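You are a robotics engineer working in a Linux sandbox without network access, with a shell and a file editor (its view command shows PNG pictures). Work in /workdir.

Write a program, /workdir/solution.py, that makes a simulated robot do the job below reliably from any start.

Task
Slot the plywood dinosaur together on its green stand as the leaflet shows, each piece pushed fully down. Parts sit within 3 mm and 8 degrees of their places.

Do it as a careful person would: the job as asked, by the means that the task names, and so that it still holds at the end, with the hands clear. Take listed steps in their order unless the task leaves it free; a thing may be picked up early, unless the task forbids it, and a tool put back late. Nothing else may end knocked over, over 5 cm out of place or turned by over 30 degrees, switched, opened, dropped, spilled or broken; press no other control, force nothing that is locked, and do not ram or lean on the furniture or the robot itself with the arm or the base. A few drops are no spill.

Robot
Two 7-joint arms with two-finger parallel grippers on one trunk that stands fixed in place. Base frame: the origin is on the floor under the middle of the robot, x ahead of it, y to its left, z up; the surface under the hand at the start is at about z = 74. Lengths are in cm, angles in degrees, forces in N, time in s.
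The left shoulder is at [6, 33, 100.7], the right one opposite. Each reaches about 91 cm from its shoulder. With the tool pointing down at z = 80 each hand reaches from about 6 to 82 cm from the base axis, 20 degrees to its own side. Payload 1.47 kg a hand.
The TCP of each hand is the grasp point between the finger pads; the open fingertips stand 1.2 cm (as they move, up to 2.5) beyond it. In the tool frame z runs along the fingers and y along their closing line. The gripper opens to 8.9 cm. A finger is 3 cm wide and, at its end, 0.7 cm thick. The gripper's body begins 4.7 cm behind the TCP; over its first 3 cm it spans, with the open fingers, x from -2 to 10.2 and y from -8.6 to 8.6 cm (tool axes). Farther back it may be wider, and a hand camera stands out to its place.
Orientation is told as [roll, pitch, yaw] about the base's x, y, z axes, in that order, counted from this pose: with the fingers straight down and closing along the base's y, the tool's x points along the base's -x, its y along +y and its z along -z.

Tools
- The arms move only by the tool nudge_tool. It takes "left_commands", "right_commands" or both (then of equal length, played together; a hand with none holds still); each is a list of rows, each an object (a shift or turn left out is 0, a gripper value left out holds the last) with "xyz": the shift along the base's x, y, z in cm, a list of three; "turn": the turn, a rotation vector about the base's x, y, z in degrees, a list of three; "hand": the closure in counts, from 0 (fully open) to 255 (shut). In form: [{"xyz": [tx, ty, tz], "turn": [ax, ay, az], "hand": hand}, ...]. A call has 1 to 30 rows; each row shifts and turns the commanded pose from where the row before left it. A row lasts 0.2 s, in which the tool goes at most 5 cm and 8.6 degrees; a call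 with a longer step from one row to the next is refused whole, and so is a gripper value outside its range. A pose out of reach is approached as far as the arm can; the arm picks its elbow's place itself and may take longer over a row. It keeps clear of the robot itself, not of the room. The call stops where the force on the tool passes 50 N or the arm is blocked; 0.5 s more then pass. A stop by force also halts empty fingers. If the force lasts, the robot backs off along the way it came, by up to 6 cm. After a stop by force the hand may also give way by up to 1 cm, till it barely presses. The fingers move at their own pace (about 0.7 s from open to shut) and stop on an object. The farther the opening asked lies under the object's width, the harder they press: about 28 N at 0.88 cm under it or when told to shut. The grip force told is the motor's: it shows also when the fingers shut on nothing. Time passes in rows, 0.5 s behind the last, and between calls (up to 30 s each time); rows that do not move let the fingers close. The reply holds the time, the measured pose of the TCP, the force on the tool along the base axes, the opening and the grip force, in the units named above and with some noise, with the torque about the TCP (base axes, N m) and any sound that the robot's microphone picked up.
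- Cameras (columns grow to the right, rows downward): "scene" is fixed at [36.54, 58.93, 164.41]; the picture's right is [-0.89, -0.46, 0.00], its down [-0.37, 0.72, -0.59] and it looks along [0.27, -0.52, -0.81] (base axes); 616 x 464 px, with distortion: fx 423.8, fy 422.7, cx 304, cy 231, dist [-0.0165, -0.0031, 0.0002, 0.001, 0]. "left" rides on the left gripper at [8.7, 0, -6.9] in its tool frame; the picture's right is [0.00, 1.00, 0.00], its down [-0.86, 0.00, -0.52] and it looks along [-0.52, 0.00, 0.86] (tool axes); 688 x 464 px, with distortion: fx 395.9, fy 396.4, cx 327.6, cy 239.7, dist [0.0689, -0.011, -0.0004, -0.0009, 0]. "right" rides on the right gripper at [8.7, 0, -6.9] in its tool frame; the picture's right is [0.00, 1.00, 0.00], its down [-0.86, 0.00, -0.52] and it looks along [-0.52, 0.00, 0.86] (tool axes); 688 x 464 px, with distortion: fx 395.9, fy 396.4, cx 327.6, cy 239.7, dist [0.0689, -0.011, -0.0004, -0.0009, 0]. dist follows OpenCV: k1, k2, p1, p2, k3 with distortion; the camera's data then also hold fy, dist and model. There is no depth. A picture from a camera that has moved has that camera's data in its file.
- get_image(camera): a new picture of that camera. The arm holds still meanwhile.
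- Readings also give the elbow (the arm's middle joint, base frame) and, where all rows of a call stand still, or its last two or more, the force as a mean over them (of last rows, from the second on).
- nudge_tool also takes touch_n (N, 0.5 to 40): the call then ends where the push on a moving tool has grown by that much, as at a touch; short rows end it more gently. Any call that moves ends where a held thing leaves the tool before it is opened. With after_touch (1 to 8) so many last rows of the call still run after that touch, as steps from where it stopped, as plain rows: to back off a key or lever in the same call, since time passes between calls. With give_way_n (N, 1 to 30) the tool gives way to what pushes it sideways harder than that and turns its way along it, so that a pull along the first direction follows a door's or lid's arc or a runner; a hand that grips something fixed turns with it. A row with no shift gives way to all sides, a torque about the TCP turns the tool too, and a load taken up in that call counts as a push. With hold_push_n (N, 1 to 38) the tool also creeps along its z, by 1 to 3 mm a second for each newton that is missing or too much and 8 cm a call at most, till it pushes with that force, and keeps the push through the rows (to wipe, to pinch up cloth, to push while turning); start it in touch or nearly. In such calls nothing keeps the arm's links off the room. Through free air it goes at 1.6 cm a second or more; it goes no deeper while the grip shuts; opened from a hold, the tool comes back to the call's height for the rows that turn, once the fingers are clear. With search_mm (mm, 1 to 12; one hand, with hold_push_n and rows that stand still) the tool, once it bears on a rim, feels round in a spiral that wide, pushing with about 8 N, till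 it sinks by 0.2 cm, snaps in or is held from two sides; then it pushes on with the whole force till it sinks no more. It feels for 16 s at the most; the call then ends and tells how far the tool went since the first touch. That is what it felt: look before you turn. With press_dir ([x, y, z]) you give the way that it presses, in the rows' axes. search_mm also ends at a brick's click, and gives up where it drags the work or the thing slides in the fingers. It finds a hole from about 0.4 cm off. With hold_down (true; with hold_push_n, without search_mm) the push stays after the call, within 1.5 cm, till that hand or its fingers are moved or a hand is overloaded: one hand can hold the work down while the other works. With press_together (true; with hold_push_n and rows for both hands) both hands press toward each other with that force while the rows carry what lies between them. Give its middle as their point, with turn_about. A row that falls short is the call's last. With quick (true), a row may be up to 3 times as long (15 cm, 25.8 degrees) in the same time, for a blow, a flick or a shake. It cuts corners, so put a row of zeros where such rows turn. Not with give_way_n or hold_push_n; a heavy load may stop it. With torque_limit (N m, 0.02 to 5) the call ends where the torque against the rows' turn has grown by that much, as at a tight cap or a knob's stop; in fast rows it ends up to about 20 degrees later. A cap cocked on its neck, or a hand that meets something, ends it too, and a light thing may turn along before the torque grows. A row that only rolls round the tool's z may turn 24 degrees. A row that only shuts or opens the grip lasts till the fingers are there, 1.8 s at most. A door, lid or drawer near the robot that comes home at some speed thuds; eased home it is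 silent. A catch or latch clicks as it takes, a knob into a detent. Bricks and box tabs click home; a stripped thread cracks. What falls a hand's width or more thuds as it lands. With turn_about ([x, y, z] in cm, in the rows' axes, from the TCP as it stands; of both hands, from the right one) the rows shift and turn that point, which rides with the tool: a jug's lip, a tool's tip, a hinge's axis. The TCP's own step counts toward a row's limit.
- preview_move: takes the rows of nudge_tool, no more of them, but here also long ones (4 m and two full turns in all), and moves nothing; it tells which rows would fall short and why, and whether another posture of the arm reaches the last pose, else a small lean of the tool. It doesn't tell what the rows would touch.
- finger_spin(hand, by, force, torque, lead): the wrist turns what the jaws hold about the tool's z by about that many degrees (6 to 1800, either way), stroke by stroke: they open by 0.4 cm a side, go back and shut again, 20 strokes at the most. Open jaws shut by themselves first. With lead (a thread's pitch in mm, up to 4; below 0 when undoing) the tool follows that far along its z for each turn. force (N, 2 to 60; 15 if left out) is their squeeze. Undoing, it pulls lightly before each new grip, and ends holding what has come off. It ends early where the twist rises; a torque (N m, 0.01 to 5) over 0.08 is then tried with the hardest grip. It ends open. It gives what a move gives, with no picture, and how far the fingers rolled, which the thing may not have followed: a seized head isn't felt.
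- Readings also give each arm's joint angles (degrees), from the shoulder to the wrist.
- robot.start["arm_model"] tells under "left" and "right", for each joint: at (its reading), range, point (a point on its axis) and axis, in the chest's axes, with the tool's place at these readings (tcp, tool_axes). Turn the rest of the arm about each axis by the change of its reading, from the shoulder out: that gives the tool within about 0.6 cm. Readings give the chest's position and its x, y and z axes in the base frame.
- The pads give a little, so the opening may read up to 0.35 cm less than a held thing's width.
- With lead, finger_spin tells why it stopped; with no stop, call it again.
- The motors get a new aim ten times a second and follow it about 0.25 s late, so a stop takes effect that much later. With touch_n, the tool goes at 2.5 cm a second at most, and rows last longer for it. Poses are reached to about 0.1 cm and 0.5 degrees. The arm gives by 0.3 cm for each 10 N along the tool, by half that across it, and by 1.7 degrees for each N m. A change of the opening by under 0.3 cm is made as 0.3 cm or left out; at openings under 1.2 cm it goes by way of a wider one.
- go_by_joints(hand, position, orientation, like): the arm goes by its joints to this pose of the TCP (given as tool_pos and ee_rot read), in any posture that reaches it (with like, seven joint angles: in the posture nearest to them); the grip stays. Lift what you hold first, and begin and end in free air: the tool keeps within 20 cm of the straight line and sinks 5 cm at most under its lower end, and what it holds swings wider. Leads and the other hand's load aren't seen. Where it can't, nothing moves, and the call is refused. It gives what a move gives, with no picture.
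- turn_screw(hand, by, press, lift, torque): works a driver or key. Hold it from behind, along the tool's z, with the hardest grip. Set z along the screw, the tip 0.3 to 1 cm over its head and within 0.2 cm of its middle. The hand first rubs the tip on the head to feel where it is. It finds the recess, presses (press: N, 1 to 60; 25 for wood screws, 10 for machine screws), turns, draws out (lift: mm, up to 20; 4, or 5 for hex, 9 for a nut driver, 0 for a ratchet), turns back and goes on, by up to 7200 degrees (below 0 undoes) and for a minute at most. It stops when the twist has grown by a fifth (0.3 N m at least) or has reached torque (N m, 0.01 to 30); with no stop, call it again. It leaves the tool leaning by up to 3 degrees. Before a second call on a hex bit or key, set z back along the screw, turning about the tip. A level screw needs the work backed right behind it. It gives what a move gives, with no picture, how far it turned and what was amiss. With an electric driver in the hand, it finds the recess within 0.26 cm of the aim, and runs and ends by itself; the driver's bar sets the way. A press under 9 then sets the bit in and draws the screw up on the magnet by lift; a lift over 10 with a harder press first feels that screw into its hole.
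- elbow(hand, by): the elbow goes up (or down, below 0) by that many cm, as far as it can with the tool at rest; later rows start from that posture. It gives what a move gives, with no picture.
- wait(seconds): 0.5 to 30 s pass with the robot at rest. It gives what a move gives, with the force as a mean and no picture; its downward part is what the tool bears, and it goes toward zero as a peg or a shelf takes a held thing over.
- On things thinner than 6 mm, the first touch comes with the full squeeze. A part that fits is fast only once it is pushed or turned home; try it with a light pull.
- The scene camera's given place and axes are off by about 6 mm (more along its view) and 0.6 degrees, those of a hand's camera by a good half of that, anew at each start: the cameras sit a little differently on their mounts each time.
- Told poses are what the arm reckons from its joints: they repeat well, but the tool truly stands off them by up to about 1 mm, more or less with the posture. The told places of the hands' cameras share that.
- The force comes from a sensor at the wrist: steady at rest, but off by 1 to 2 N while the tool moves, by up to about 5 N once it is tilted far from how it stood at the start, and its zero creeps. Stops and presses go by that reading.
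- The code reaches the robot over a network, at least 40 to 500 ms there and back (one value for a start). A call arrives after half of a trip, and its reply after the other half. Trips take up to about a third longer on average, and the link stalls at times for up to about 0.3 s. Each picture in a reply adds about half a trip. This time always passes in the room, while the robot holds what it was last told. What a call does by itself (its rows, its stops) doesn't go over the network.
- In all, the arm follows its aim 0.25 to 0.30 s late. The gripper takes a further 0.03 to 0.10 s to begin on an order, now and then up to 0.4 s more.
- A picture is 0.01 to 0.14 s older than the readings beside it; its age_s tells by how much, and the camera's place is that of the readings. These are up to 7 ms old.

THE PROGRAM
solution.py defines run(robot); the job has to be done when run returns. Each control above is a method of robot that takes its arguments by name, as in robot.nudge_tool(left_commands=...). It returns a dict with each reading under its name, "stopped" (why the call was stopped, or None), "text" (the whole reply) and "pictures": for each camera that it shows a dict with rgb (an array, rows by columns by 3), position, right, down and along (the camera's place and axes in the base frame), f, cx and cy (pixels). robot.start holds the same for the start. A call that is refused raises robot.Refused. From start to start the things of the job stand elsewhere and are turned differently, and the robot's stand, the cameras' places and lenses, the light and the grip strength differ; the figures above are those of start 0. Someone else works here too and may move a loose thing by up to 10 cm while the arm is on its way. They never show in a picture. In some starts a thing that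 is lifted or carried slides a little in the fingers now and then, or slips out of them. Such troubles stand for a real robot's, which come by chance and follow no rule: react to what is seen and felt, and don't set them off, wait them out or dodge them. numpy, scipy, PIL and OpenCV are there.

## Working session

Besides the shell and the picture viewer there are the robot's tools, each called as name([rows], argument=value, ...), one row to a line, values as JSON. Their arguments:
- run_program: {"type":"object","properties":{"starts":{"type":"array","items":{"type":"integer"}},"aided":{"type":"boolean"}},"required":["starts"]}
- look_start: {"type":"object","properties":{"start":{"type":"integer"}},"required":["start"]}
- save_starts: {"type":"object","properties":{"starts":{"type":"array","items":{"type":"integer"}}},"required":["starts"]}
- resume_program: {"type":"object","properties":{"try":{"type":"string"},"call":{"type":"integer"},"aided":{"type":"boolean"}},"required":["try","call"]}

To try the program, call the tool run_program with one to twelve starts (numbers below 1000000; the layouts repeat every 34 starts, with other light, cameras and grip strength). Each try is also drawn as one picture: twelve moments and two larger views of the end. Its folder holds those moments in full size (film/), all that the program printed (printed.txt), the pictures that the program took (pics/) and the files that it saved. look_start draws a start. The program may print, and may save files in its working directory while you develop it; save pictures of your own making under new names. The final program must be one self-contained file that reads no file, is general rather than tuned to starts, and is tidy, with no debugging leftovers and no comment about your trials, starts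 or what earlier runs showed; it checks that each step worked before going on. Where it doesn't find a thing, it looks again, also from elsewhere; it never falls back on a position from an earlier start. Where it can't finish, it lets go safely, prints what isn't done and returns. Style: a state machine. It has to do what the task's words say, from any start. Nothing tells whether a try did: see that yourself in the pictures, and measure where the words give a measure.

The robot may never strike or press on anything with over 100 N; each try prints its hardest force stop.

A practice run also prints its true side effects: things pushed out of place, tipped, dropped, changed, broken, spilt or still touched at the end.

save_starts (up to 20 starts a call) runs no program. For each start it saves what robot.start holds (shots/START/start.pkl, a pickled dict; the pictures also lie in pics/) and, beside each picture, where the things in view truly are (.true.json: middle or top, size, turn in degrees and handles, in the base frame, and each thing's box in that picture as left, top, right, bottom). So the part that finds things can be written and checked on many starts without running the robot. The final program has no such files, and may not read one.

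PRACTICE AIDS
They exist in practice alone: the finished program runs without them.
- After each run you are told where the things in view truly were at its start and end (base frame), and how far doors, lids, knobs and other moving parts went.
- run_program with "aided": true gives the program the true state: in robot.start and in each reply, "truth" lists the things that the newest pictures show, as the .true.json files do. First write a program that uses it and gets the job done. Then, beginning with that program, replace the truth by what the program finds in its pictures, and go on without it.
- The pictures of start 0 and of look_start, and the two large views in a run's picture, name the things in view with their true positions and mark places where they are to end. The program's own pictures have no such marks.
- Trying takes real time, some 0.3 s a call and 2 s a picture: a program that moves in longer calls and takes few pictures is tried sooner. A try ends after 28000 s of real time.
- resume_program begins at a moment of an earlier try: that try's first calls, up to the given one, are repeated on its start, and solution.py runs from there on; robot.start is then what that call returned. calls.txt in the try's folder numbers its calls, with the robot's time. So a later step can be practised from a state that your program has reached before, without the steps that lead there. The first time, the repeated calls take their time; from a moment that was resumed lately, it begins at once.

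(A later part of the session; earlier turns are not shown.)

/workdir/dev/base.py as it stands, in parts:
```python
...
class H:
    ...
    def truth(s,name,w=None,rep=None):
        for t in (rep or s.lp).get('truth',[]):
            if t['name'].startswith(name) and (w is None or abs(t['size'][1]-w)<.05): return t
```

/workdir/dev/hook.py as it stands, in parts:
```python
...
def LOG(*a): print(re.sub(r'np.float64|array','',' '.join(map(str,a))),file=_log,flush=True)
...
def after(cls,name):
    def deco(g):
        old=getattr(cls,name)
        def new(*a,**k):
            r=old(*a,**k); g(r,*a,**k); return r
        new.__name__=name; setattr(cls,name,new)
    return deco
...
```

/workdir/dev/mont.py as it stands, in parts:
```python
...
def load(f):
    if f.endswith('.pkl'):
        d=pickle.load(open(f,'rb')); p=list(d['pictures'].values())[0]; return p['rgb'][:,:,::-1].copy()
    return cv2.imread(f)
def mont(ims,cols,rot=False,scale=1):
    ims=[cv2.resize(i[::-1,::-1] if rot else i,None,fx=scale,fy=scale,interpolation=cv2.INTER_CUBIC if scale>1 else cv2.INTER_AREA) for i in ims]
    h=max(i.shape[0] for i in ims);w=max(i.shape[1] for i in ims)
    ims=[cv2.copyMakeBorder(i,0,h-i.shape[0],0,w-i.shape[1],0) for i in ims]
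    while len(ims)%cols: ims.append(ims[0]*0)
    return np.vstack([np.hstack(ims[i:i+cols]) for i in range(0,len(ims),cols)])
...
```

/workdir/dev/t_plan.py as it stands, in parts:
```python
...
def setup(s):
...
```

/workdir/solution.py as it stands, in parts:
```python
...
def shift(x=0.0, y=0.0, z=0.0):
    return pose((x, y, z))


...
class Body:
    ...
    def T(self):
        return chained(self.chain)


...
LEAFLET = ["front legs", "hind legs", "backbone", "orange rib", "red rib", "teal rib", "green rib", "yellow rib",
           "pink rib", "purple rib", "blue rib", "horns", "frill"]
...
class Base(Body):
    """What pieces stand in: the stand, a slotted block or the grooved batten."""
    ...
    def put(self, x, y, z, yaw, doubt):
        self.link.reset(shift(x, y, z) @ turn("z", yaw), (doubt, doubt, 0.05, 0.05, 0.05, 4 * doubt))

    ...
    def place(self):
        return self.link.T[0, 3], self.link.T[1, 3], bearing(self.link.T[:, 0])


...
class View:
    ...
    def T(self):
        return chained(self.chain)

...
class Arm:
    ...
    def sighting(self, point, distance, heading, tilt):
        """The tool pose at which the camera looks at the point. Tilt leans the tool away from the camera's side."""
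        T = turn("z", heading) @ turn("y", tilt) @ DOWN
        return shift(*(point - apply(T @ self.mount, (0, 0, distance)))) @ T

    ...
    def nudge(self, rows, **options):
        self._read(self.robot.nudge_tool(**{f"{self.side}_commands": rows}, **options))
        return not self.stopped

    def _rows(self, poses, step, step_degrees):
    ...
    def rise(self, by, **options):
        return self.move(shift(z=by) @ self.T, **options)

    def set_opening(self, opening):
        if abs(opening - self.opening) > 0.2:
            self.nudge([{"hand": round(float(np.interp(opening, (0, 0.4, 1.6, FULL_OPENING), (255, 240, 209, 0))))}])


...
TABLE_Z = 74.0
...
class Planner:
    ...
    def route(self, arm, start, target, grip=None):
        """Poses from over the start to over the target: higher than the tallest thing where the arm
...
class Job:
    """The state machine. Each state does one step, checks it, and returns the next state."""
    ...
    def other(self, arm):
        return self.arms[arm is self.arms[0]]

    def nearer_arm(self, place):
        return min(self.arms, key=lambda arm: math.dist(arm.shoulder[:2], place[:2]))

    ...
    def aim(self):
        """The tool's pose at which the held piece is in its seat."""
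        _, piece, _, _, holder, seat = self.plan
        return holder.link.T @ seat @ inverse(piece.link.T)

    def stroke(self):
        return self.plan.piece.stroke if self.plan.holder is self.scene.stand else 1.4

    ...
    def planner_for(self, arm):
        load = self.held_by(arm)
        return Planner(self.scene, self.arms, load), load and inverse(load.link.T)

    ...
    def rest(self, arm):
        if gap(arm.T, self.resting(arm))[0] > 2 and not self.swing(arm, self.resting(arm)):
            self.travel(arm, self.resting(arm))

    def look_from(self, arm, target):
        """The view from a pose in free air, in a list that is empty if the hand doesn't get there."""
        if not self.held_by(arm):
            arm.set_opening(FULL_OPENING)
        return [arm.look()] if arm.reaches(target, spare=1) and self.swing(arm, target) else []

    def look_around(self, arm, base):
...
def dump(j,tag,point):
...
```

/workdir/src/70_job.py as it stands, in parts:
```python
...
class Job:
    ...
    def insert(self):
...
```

```bash
cd /workdir && cat dev/hook.py dev/drop1.py dev/sum.py dev/ed.py dev/t_plan.py dev/lib.py dev/mont.py dev/ex6.py; ls runs | tail -30; nproc; ls runs/016_start3 | head -30
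```

```text
# ======== dev hook
import pickle, time, traceback
np.set_printoptions(precision=2,suppress=True,linewidth=200)
_log=open('log.txt','w')
import re
def LOG(*a): print(re.sub(r'np.float64|array','',' '.join(map(str,a))),file=_log,flush=True)
def chg(l):
    c=l.change*l.sigma; return np.r_[c[:3],np.degrees(c[3:])]
def six(T): return np.r_[T[:3,3],np.degrees(rot_vector(T[:3,:3]))]
class Spy:
    def __init__(s,r): s.r=r; s.start=r.start; s.Refused=r.Refused; s.n=0; s.t=0; s.truth={}; s.last=None
    def __getattr__(s,name):
        def f(**k):
            try: rep=getattr(s.r,name)(**k)
            except s.Refused as e: LOG('      # refused',name,str(e)[:200],np.round(k.get('position',0))); raise
            s.n+=1; s.t=rep.get('time_s',s.t); s.last=rep
            extra=[l for l in rep['text'].split('\n') if l and not l.startswith(('left_','right_','time_s','chest','every row')) and 'joints allow' not in l and 'changed by as much' not in l]
            if extra and name!='get_image': LOG('      #',s.n,name,' | '.join(extra)[:400])
            for t in rep.get('truth') or []:
                key=(t['name'],tuple(t['size']),t['centre'][1]>20 if 'block' in t['name'] else 0); o=s.truth.get(key)
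                if o and any(w in t['name'] for w in('stand','block','batten')) and (math.dist(o['centre'],t['centre'])>.25 or abs(o['yaw']-t['yaw'])>1.5): LOG('   !!! MOVED',s.n,t['name'],o['centre'],o['yaw'],'->',t['centre'],t['yaw'])
                elif o and t.get('tilt',0)>8 and math.dist(o['centre'],t['centre'])>.25: LOG('   !!! TILTED',s.n,t)
                s.truth[key]=t
            return rep
        return f
def draw(shot,scale=1,gam=.7):
    v=shot[0]; im=np.clip(255*(v.rgb[:,:,::-1]/255)**gam,0,255).astype(np.uint8); im=cv2.resize(im,None,fx=scale,fy=scale,interpolation=cv2.INTER_CUBIC)
    for e in edges_in([shot],2):
        er,w=e.errors(1.)
        for q,k,o in zip(e.pixels,w,e.outline):
            cv2.circle(im,tuple(np.round(((q+.5)*scale-.5)*16).astype(int).tolist()),12,((0,255,0) if o else (255,255,0)) if k>.4 else ((0,0,255) if o else (255,0,255)),-1,cv2.LINE_AA,4)
    return im
def after(cls,name):
    def deco(g):
        old=getattr(cls,name)
        def new(*a,**k):
            r=old(*a,**k); g(r,*a,**k); return r
        new.__name__=name; setattr(cls,name,new)
    return deco
@after(Arm,'look')
def _(v,arm): v.name=f'{SPY.n:03d}_{arm.side}'
@after(Scene,'refit')
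def _(r,sc,views,base,held=None,**k):
    LOG('    refit',[v.name for v in views],base.name,round(r,2),chg(base.link),*[('cam',chg(v.chain[0])) for v in views[1:]])
    if held: LOG('      held',[round(sc.agreement([v],held),2) for v in views],chg(held.link))
    for v in views: cv2.imwrite(f'ov_{v.name}.jpg',draw(sc.shots([v],sc.group(base)+[held]*bool(held))[0],1.25),[cv2.IMWRITE_JPEG_QUALITY,80])
@after(Scene,'find_base')
def _(r,sc,views,base): LOG('    find_base',base.name,r,np.array(base.place))
@after(Scene,'find_stored')
def _(r,sc,views,p): LOG('    find_stored',p.name,p.holder and (p.holder.name,p.T[:3,3],round(sc.agreement(views,p),2)))
@after(Job,'calibrate')
def _(r,j): LOG('    mounts',[chg(a.mount_error) for a in j.arms],[np.array(b.place) for b in j.scene.bases])
@after(Job,'choose')
def _(r,j):
    p=j.plan
    if p: LOG('  PLAN',p.piece.name,p.arm.side,p.holder.name,'cost',round(p.cost,1),'tilt',round(math.degrees(math.acos(np.clip(-p.grip[1,2],-1,1)))),p.grip[:3,3],[np.array(p.arm.stretch(T@p.grip)) for T in(p.piece.T,p.holder.link.T@p.seat)])
def _run(self):
    state=self.get_ready
    while state:
        t0=time.process_time(); LOG(f'[{SPY.n} {SPY.t:.0f}s]',state.__name__)
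        try: state=state()
        except Trouble as e:
            LOG('  TROUBLE',e,[(six(a.T),a.joints) for a in self.arms]); state=self.recover(e)
        if time.process_time()-t0>5: LOG('    cpu',round(time.process_time()-t0,1))
Job.run=_run
def run(robot):
    global SPY,JOB
    SPY=Spy(robot); JOB=Job(SPY)
    try: JOB.run()
    except Exception: LOG(traceback.format_exc()[-1500:]); print('CRASH')

@after(Job,'insert')
def _(r,j):
    p=j.plan; e=inverse(p.holder.link.T@p.seat)@p.piece.T
    LOG('    INSERT',p.piece.name,six(e),p.arm.force,round(j.short,2))
@after(Job,'release')
def _(r,j):
    for p in j.scene.group(j.plan.holder)[1:]:
        if p is j.plan.piece: LOG('      placed',p.name,chg(p.link))
@after(Arm,'settle')
def _(r,a,T,pt): LOG('    settle',apply(a.T,pt)-apply(T,pt),round(gap(a.T,T)[1],2))
def dump(j,tag,point):
    arm=j.nearer_arm(point); b=Base('x',j.scene.stand.shape,np.eye(4),(1,1,1)); b.put(point[0],point[1],72,0,1)
    pics=[]
    old=Arm.look
    def look(a):
        v=old(a); pics.append((a.side,SPY.last['pictures'][a.side],a.T,a.opening)); return v
    Arm.look=look
    j.rest(j.other(arm)); j.look_from(arm,arm.sighting(np.array([*point[:2],74]),50,180,25)); j.look_around(arm,b)
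    Arm.look=old
    S=j.scene
    pickle.dump(dict(pics=pics,white={a.side:a.white for a in j.arms},me={a.side:a.mount_error.T for a in j.arms},bases=[b.place for b in S.bases],
        pieces={p.name:(S.bases.index(p.holder),p.link.T) for p in S.pieces if p.holder in S.bases},truth=list(SPY.truth.values()),piece=j.plan.piece.name),open(f'drop_{tag}.pkl','wb'))
def recover(j,e):
    print(e)
    if 'left the tool' in str(e):
        p=j.plan.piece; pt=p.T[:3,3]; p.holder=None; j.plan.arm.rise(4); dump(j,'nat',pt)
Job.recover=recover
import sys,re,glob
for d in sorted(glob.glob(f'runs/{sys.argv[1]}*')):
    L=open(d+'/log.txt').read().split('\n'); print('==',d); cur=''
    for l in L:
        nums=[float(x) for x in re.findall(r'-?\d+\.\d*',l)]
        if 'PLAN' in l: cur=' '.join(l.split()[1:5])
        if l.startswith('['): st=l
        bad=any(k in l for k in('TROUBLE','!!!','#','Error','Traceback','NOTE'))
        if 'held' in l and len(nums)>=8: bad|=min(nums[:2])<.55 or abs(nums[-1])>3 or max(map(abs,nums[-6:-4]))>.5
        if 'refit' in l: bad|=nums[0]<.6
        if 'INSERT' in l: bad|=abs(nums[1])>.25
        if 'placed' in l: bad|=max(map(abs,nums[:3]))>.12
        if 'find_stored' in l: bad|='None' in l or nums[-1]<.48
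        if bad: print('  ',st,cur,'|',re.sub(r'\s+',' ',l)[:260])
    print('   end',st,cur)
def sub(f,a,b,cnt=1):
    s=open(f).read(); assert a in s,(f,a); open(f,'w').write(s.replace(a,b,cnt))
def between(f,a,b,new):
    s=open(f).read(); i=s.index(a); j=s.index(b,i) if b else len(s); open(f,'w').write(s[:i]+new+s[j:])
G,PA,V,A,S,PL,J=['/workdir/src/'+n+'.py' for n in '10_geometry 20_parts 30_vision 40_arm 50_scene 60_plan 70_job'.split()]
H='/workdir/dev/hook.py'
from lib import *
from layouts import things
import time,types
W={(9.4,14.7):'front legs',(11.6,14.8):'hind legs',(8.0,9.6):'red rib',(10.0,10.9):'orange rib',(11.4,11.8):'yellow rib',(10.8,11.3):'green rib',(9.4,10.4):'teal rib',(7.0,8.7):'blue rib',(5.6,7.7):'purple rib',(4.4,6.6):'pink rib',(9.8,8.5):'frill',(4.6,8.1):'horns',(.6,8.1):'backbone'}
LEFT=['purple rib','horns','orange rib','front legs','teal rib','red rib']; RIGHT=['green rib','pink rib','hind legs','frill','yellow rib','blue rib']
def setup(s):
    T=things(s); d=pickle.load(open(f'shots/{s}/start.pkl','rb'))
    j=Job(types.SimpleNamespace(start=d)); S=j.scene; P={p.name:p for p in S.pieces}
    tr={W.get(tuple(t['size'][1:]),t['name']):t for t in T}
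    st=tr['dinosaur stand']; S.stand.put(*st['centre'][:2],74,st['yaw'],.5)
    b=tr['backbone']; S.bases[1].put(*b['centre'][:2],74,b['yaw'],.5); P['backbone'].attach(S.bases[1],S.bases[1].grooves[0]@shift(.7),IN_GROOVE)
    for base,names in zip(S.bases[2:],(LEFT,RIGHT)):
        i,t=[(i,tr[n]) for i,n in enumerate(names) if n in tr][0]
        c=apply(shift(*t['centre'])@turn('z',t['yaw']),(-GROOVES[i],0,0)); base.put(*c[:2],74,t['yaw'],.5)
        for g,n in zip(base.grooves,names): P[n].attach(base,g,IN_GROOVE)
    for b in S.bases: b.found=True
    return j
if __name__=='__main__':
  for s in map(int,sys.argv[1:]) if sys.argv[1:] else range(34):
    try: j=setup(s)
    except (KeyError,IndexError): print(s,'no truth'); continue
    out=[];tm=0
    try:
      while len(out)<25:
        t=time.time()
        if j.choose()!=j.pick: break
        tm=max(tm,time.time()-t)
        p=j.plan; out.append(f"{p.piece.name[:3]}:{p.arm.side[0]}{round(math.degrees(math.acos(np.clip(-p.grip[1,2],-1,1))))}"+('' if p.holder is j.scene.stand else '>'+p.holder.name[:2].upper()))
        p.piece.attach(p.holder,p.seat,IN_PLACE)
    except Trouble as e: out.append('!!!'+str(e))
    print(s,' '.join(out),round(tm,1),flush=True)
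import sys,glob,os,json,pickle
sys.path.insert(0,'/workdir/dev')
for _f in sorted(glob.glob('/workdir/src/*.py')): exec(compile(open(_f).read(),_f,'exec'))
from mont import mont
np.set_printoptions(precision=3,suppress=True,linewidth=170)
def loadpic(f):
    if f.endswith('.pkl'): return list(pickle.load(open(f,'rb'))['pictures'].values())[0]
    p=json.load(open(f[:-4]+'.json')); p['rgb']=cv2.imread(f)[:,:,::-1].copy(); return p
def draw(shot,scale=1,gam=.7):
    v=shot[0]; im=np.clip(255*(v.rgb[:,:,::-1]/255)**gam,0,255).astype(np.uint8); im=cv2.resize(im,None,fx=scale,fy=scale,interpolation=cv2.INTER_CUBIC)
    for e in edges_in([shot],2):
        er,w=e.errors(1.)
        for q,k,o in zip(e.pixels,w,e.outline):
            cv2.circle(im,tuple(np.round(((q+.5)*scale-.5)*16).astype(int).tolist()),14,((0,255,0) if o else (255,255,0)) if k>.4 else ((0,0,255) if o else (255,0,255)),-1,cv2.LINE_AA,4)
    return im
def show(T):
    return f"{T[:3,3].round(2)} {Rotation.from_matrix(T[:3,:3]).as_euler('xyz',degrees=True).round(2)}"
def chg(l): 
    c=l.change*l.sigma; return np.r_[c[:3],np.degrees(c[3:])]
import sys,pickle,cv2,numpy as np
def load(f):
    if f.endswith('.pkl'):
        d=pickle.load(open(f,'rb')); p=list(d['pictures'].values())[0]; return p['rgb'][:,:,::-1].copy()
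    return cv2.imread(f)
def mont(ims,cols,rot=False,scale=1):
    ims=[cv2.resize(i[::-1,::-1] if rot else i,None,fx=scale,fy=scale,interpolation=cv2.INTER_CUBIC if scale>1 else cv2.INTER_AREA) for i in ims]
    h=max(i.shape[0] for i in ims);w=max(i.shape[1] for i in ims)
    ims=[cv2.copyMakeBorder(i,0,h-i.shape[0],0,w-i.shape[1],0) for i in ims]
    while len(ims)%cols: ims.append(ims[0]*0)
    return np.vstack([np.hstack(ims[i:i+cols]) for i in range(0,len(ims),cols)])
if __name__=='__main__':
    out,cols,rot,scale=sys.argv[1],int(sys.argv[2]),int(sys.argv[3]),float(sys.argv[4])
    cv2.imwrite(out,mont([load(f) for f in sys.argv[5:]],cols,rot,scale))
def run(robot):
    global SPY
    SPY=Spy(robot); st=dict(robot.start)
    st.update(robot.wait(seconds=.5)); st['pictures']={'left':robot.get_image(camera='left')['pictures']['left']}
    st['arm_model']={'left':{'point':[[6,33,0]]}}; SPY.start=st
    arm=Arm(SPY,'left'); T0=arm.T
    arm.set_opening(0); arm.nudge([{},{},{}]); f0=arm.force
    arm.rise(-5,touch_n=4); LOG('touch',arm.T[:3,3],arm.force-f0)
    for i in range(14):
        ok=arm.nudge([{'xyz':[0,0,-.25]},{},{}]); LOG(arm.T[:3,3],arm.force-f0)
        if not ok or (arm.force-f0)[2]>40: break
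    arm.rise(3); LOG('after rise 3',arm.T[:3,3]); arm.move(T0); arm.set_opening(1.6); arm.rise(-5.5,touch_n=6); arm.set_opening(0); LOG(arm.opening,arm.force-f0)
    for i in range(8):
        arm.nudge([{'xyz':[0,0,.15]},{},{}]); LOG('pull',arm.T[:3,3],arm.force-f0)
    arm.rise(-3,touch_n=10); LOG('touch10',arm.T[:3,3],arm.force-f0)
    arm.nudge([{},{},{}]); LOG(arm.T[:3,3],arm.force-f0)
    arm.set_opening(1.6); arm.rise(8)
    T1=arm.T
    for ax in range(3):
        for d in [.2]*4+[-.2]*6+[.2]*2:
            v=[0,0,0]; v[ax]=d
            arm.nudge([{'turn':v}]); LOG('turn',v,arm.T[:3,3]-T1[:3,3],np.degrees(rot_vector(arm.T[:3,:3]@T1[:3,:3].T)),arm.joints)
    for ax in range(2):
        for d in [.05]*4+[-.05]*6+[.05]*2:
            v=[0,0,0]; v[ax]=d
            arm.nudge([{'xyz':v}]); LOG('xyz',v,arm.T[:3,3]-T1[:3,3],np.degrees(rot_vector(arm.T[:3,:3]@T1[:3,:3].T)))
002_start1
004_start0
005_start0
006_start30
007_start30
008_start30
009_start12
009_start22
010_start30
011_start30
012_start30
013_start1
013_start12
013_start22
013_start32
013_start4
013_start7
014_start4
015_start22
015_start32
015_start4
015_start7
016_start2
016_start22
016_start3
016_start5
016_start6
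016_start7
016_start8
016_start9
2
calls.txt
drop_nat.pkl
film
film.png
log.txt
ov_053_left.jpg
ov_062_left.jpg
ov_068_left.jpg
ov_069_right.jpg
ov_079_left.jpg
ov_080_right.jpg
ov_086_left.jpg
ov_094_left.jpg
ov_100_left.jpg
ov_101_right.jpg
ov_107_left.jpg
ov_108_right.jpg
ov_114_left.jpg
pics
printed.txt
solution.py
```

View /workdir/start0/pics/000_scene.png

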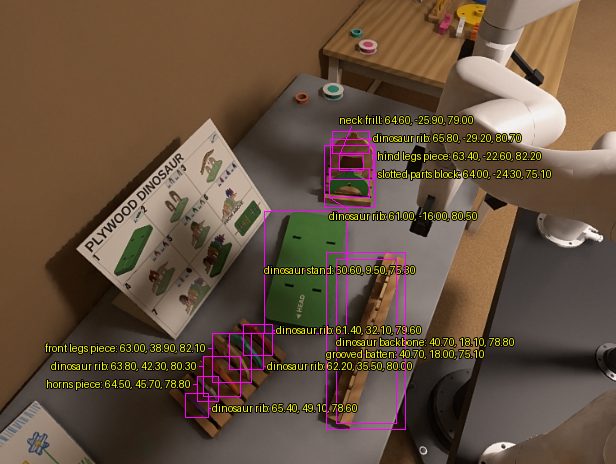

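```bash
cd /workdir && tail -30 runs/016_start3/log.txt | cut -c1-330; echo; tail -22 runs/016_start2/log.txt | cut -c1-330; echo; tail -8 runs/015_start32/log.txt | cut -c1-330; python3 - <<'E'
import pickle,sys
sys.path.insert(0,'dev')
from mont import *
d=pickle.load(open('runs/016_start3/drop_nat.pkl','rb'))
cv2.imwrite('view/a.png',mont([p[1]['rgb'][:,:,::-1].copy() for p in d['pics']],3,0,.75))
E
```

```text
    settle [ 0.07  0.   -0.02] 0.22
    INSERT front legs [ 0.04 -0.01 -0.   -0.07 -0.09 -0.02] [-0.1 -0.3  0.7] -0.01
[76 154s] release
    refit ['079_left', '080_right'] stand 0.89 [-0.01  0.01  0.   -0.01  0.01  0.02] ('cam', ([-0.01, -0.  ,  0.02,  0.  , -0.  ,  0.02]))
      placed front legs [ 0.01  0.01  0.    0.04  0.03 -0.01]
[80 157s] choose
  PLAN hind legs left stand cost 0.3 tilt 15 [ 0.39 13.75  0.  ] [([58.48, 24.6 ]), ([52.26, -9.39])]
[80 157s] pick
    refit ['086_left'] block 0.85 [ 0.05 -0.   -0.05 -0.01 -0.   -0.03]
    settle [-0.01 -0.   -0.01] 0.2
[90 177s] carry
    refit ['094_left'] stand 0.96 [-0.01 -0.02  0.    0.    0.   -0.04]
[94 182s] align
    refit ['100_left', '101_right'] stand 0.72 [ 0.02  0.02 -0.02  0.01  0.01  0.04] ('cam', ([ 0.02,  0.  ,  0.01, -0.03,  0.01,  0.02]))
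      held [(0.88), (0.82)] [ 0.02 -0.05 -0.   -0.02  0.13  0.12]
[101 198s] insert
    settle [-0.05  0.   -0.01] 0.2
    INSERT hind legs [-0.    0.01 -0.   -0.11 -0.11  0.13] [-0.4  0.   0.5] 0.02
[104 204s] release
    refit ['107_left', '108_right'] stand 0.83 [-0.03  0.01 -0.    0.02  0.02 -0.02] ('cam', ([ 0.01, -0.02,  0.02, -0.03,  0.01,  0.02]))
      placed hind legs [-0.    0.02  0.   -0.15  0.06 -0.01]
[108 208s] choose
  PLAN backbone left stand cost 1.8 tilt 10 [0.26 6.99 0.  ] [([ 42.5, 118.1]), ([59.75, 77.41])]
[108 208s] pick
    refit ['114_left'] batten 0.98 [ 0.07 -0.01  0.   -0.    0.   -0.1 ]
    settle [-0.    0.05 -0.01] 0.4
[118 231s] carry
      # 119 nudge_tool stopped in row 7 (left hand): the held thing left the tool; the commanded pose is now the measured one
   !!! TILTED 119 {'name': 'dinosaur backbone', 'centre': [45.5, 20.4, 75.1], 'size': [41.5, 0.6, 8.1], 'yaw': -81.0, 'tilt': 97, 'foot_top_z': [73.1, 77.1]}
  TROUBLE the left hand was stopped on its way: stopped in row 7 (left hand): the held thing left the tool; the commanded pose is now the measured one [(([  52.13,   20.94,   95.36, -110.68, -131.71,   -9.36]), [33.1, 6.0, -15.1, 111.7, -7.7, 67.5, 121.1]), (([ 47.91, -55.07, 110.05, 179.9 ,  -0.63,  -0.16]), [-30.7, -0.6, 3.0, 

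[42 81s] pick
    refit ['047_left'] block 0.83 [ 0.03 -0.04  0.01  0.01 -0.   -0.02]
    settle [ 0.01 -0.05 -0.02] 0.35
[55 112s] carry
    refit ['059_left'] stand 0.98 [-0.   -0.02  0.06  0.   -0.01 -0.01]
[59 118s] align
    refit ['065_left', '066_right'] stand 0.98 [-0.02  0.01  0.05 -0.01 -0.02 -0.05] ('cam', ([-0.1 , -0.17,  0.01,  0.11, -0.09, -0.01]))
      held [(0.88), (0.79)] [ 0.04 -0.03  0.02 -0.   -0.01  0.04]
[66 135s] insert
    settle [ 0.   -0.02 -0.03] 0.13
    INSERT front legs [ 0.03  0.    0.01  0.22 -0.1   0.06] [-0.3 -0.3  0.6] 0.0
[68 140s] release
    refit ['071_left', '072_right'] stand 0.97 [ 0.02  0.    0.07 -0.01 -0.04  0.04] ('cam', ([-0.1 , -0.18, -0.04,  0.11, -0.08, -0.01]))
      placed front legs [-0.   -0.01  0.02 -0.22  0.23 -0.03]
[72 144s] choose
  PLAN hind legs right stand cost 0.1 tilt 10 [ 0.26 13.78  0.  ] [([ 46.85, -16.9 ]), ([ 55.93, -23.86])]
[72 144s] pick
    refit ['078_right'] block 0.9 [ 0.05 -0.01  0.03 -0.01  0.    0.04]
    settle [ 0.01 -0.05  0.  ] 0.32
[86 170s] carry
      # 89 nudge_tool stopped in row 1 (right hand): the held thing left the tool; the commanded pose is now the measured one
  TROUBLE the right hand was stopped on its way: stopped in row 1 (right hand): the held thing left the tool; the commanded pose is now the measured one [(([  48.  ,   54.96,  110.  , -179.8 ,    0.  ,    0.  ]), [-22.8, -0.6, -4.7, 95.8, -0.3, 84.7, -27.5]), (([  60.63,  -15.89,  109.49, -179.17,   -1.58,  -15.2 ]), [2.1, 11.8,

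[48 81s] choose
  PLAN front legs left stand cost 0.1 tilt 10 [ 0.26 13.68  0.  ] [([ 56.03, -38.1 ]), ([55.7 , -8.68])]
[48 81s] pick
    refit ['053_left'] block 0.86 [-0.03 -0.03  0.02 -0.   -0.   -0.05]
    settle [ 0.01 -0.03  0.05] 0.22
[58 109s] carry
      # 59 nudge_tool stopped in row 5 (left hand): the held thing left the tool; the commanded pose is now the measured one
  TROUBLE the left hand was stopped on its way: stopped in row 5 (left hand): the held thing left the tool; the commanded pose is now the measured one [(([ 69.37,  50.71, 100.03, 174.6 , -31.73,  15.74]), [-12.3, 31.4, -7.9, 71.0, 11.3, 70.1, -42.6]), (([ 47.96, -54.99, 110.06, 179.7 ,  -0.  ,   0.31]), [-16.2, -0.9, -11.2, 96.0
```

View /workdir/view/a.png

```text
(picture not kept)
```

```bash
cd /workdir && time python3 dev/t_plan.py 12 21 0 | cut -c1-250; cat dev/layouts.py
```

```text
12 fro:l10 hin:r25 bac:l20 ora:l15 red:l15 tea:l15 gre:l20 yel:l35 pin:r10 pur:l15 blu:r25 hor:l15 fri:l30 0.3
21 fro:l10 hin:l20 bac:l10 ora:l10 red:l10 tea:l15 gre:l15 yel:l30 pin:r20 pur:l15 blu:r25 hor:l10 fri:l20 0.4
0 fro:l10 hin:r10 bac:l10 ora:l0 red:l10 tea:l10 gre:r15 yel:r15 pin:r10 pur:l15 blu:r10 hor:l10 fri:r25 0.4
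import json,pickle,sys
import numpy as np
def things(s):
    out={}
    for c in ['scene','left','right']:
        for t in json.load(open(f'shots/{s}/pics/000_{c}.true.json'))['things']:
            out[(t['name'],tuple(t['centre']))]=t
    return list(out.values())
if __name__=='__main__':
  for s in range(34):
    T=things(s)
    d=pickle.load(open(f'shots/{s}/start.pkl','rb'))
    print(s,'L',d['left_tool_pos'],'R',d['right_tool_pos'],'cam',d['pictures']['scene']['position'],d['chest position'], d['pictures']['left']['rgb'].shape, d['pictures']['left']['f'],d['pictures']['scene']['rgb'].shape, d['pictures']['scene']['f'])
    for t in T:
        if t['name'] in('dinosaur stand','dinosaur backbone','slotted parts block') or t['name'] not in ('dinosaur rib','front legs piece','hind legs piece','neck frill','horns piece','grooved batten'):
            print('    ',t['name'],t['centre'],t['size'],t['yaw'])
    P=[t for t in T if t['size'][0]<1]
    P.sort(key=lambda t:t['centre'][1])
    print('    ',' '.join(f"{t['name'].replace('dinosaur ','')[:3]}{t['size'][1]}x{t['size'][2]}" for t in P))
real	0m5.520s
user	0m5.601s
sys	0m0.081s
```

```bash
cd /workdir && python3 dev/mont.py view/a.png 4 0 0.6 $(for s in 1 3 7 10 12 15 18 21 24 27 29 33; do echo shots/$s/pics/000_scene.png; done); python3 - <<'E'
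import sys; sys.path.insert(0,'dev')
from t_plan import *
R=[]
for s in range(34):
    try: j=setup(s)
    except Exception: continue
    R.append([v for b in j.scene.bases for v in b.place]+list(j.arms[0].shoulder))
R=np.array(R); print(R.min(0),R.max(0),sep='\n')
E
```

```text
[  55.2      9.4   -107.      34.9      5.9   -104.      50.19    40.574 -119.      54.315  -24.222 -107.       5.987   32.979  100.68 ]
[ 72.8    31.5   132.     52.2    43.    -73.     70.705  65.258 -64.     74.869   0.611 -57.      6.037  33.029 100.71 ]
```

View /workdir/view/a.png

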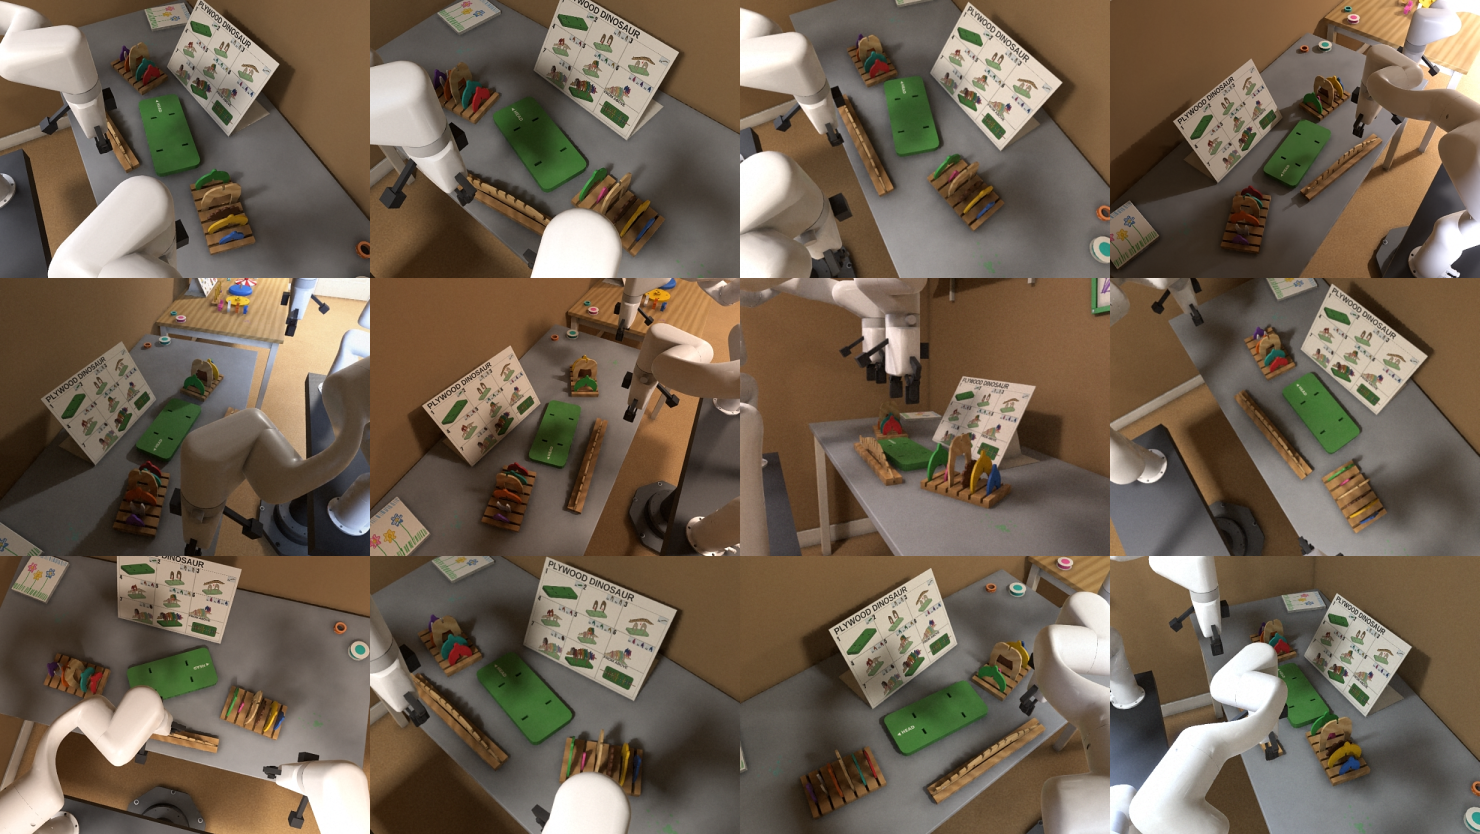

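```bash
cd /workdir && df -h . | tail -1; free -g | head -2; du -sh runs; ls runs/016_start3/pics | head -5; cat > dev/drop2.py <<'E'
import random
PICS=[]
@after(Arm,'look')
def _(v,a):
    p=dict(SPY.last['pictures'][a.side]); p['rgb']=cv2.imencode('.png',np.asarray(p['rgb']))[1]; PICS.append((a.side,p,a.T,a.opening))
def save(j,tag,piece=None,**k):
    S=j.scene
    pickle.dump(dict(pics=list(PICS),white={a.side:a.white for a in j.arms},me={a.side:a.mount_error.T for a in j.arms},bases=[b.place for b in S.bases],
        pieces={p.name:(S.bases.index(p.holder),p.link.T) for p in S.pieces if p.holder in S.bases},truth=list(SPY.truth.values()),piece=piece,shoulders=[a.shoulder for a in j.arms],**k),open(f'drop_{tag}.pkl','wb'))
    PICS.clear()
@after(Job,'calibrate')
def _(r,j):
    global RND,WOOD
    save(j,'00'); RND=random.Random(int(j.scene.stand.place[0]*1000)); WOOD=RND.random()<.5
def truth_of(p):
    w,h=(p.shape.high-p.shape.low)[:2]
    return min((t for t in SPY.truth.values() if min(t['size'])<1),key=lambda t:abs(max(t['size'][:2])-w)+abs(t['size'][2]-h))
_carry=Job.carry
def carry(j):
    _,piece,arm,_,holder,_=j.plan
    wood=piece.shape.colour=='wood'
    if not WOOD and (wood or RND.random()<.25): return _carry(j)
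    planner,grip=j.planner_for(arm); route=planner.route(arm,arm.T,j.aim(),grip)
    rows=arm._rows(route+[shift(z=j.stroke()+1)@j.aim()]*(not WOOD),3,8)[:28]
    k=int(len(rows)*RND.random()**1.3); rows=rows[:k+2]; rows[k]['hand']=215
    arm.nudge(rows); at=piece.T[:3,3]; piece.holder=None; arm.set_opening(1.6); arm.rise(4); PICS.clear()
    for x, y in ((60, -20), (45, -5), (42, 25), (60, 20), (60, 52)):
        if abs(y-at[1])<35:
            a=j.nearer_arm((x,y)); j.rest(j.other(a)); j.look_from(a,a.sighting(np.array([x,y,TABLE_Z]),50,180,25))
    t=truth_of(piece); b=Base('x',j.scene.stand.shape,np.eye(4),(1,1,1)); b.put(*t['centre'][:2],max(t['centre'][2],74)-4,0,1)
    if t['centre'][2]>70: j.look_around(j.nearer_arm(t['centre']),b)
    t=truth_of(piece); LOG('NOTE drop',piece.name,k,at,t['centre'],t['yaw'],t.get('tilt'))
    save(j,f'{LEAFLET.index(piece.name)+1:02d}',piece.name,at=at,true=t); j.scene.pieces.remove(piece)
    return j.choose
Job.carry=carry
def recover(j,e):
    p=j.plan.piece
    if p not in j.scene.pieces or p.holder is j.scene.stand: return None
    j.plan.arm.set_opening(1.6); j.plan.arm.rise(6); p.holder=None; j.scene.pieces.remove(p); return j.choose
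Job.recover=recover
E
cat src/*.py dev/hook.py dev/drop2.py > solution.py
```

```text
/dev/vda        252G  2.4G   79G   3% /
               total        used        free      shared  buff/cache   available
Mem:               3           0           3           0           0           3
837M	runs
000_left.json
000_left.png
000_right.json
000_right.png
000_scene.json
```

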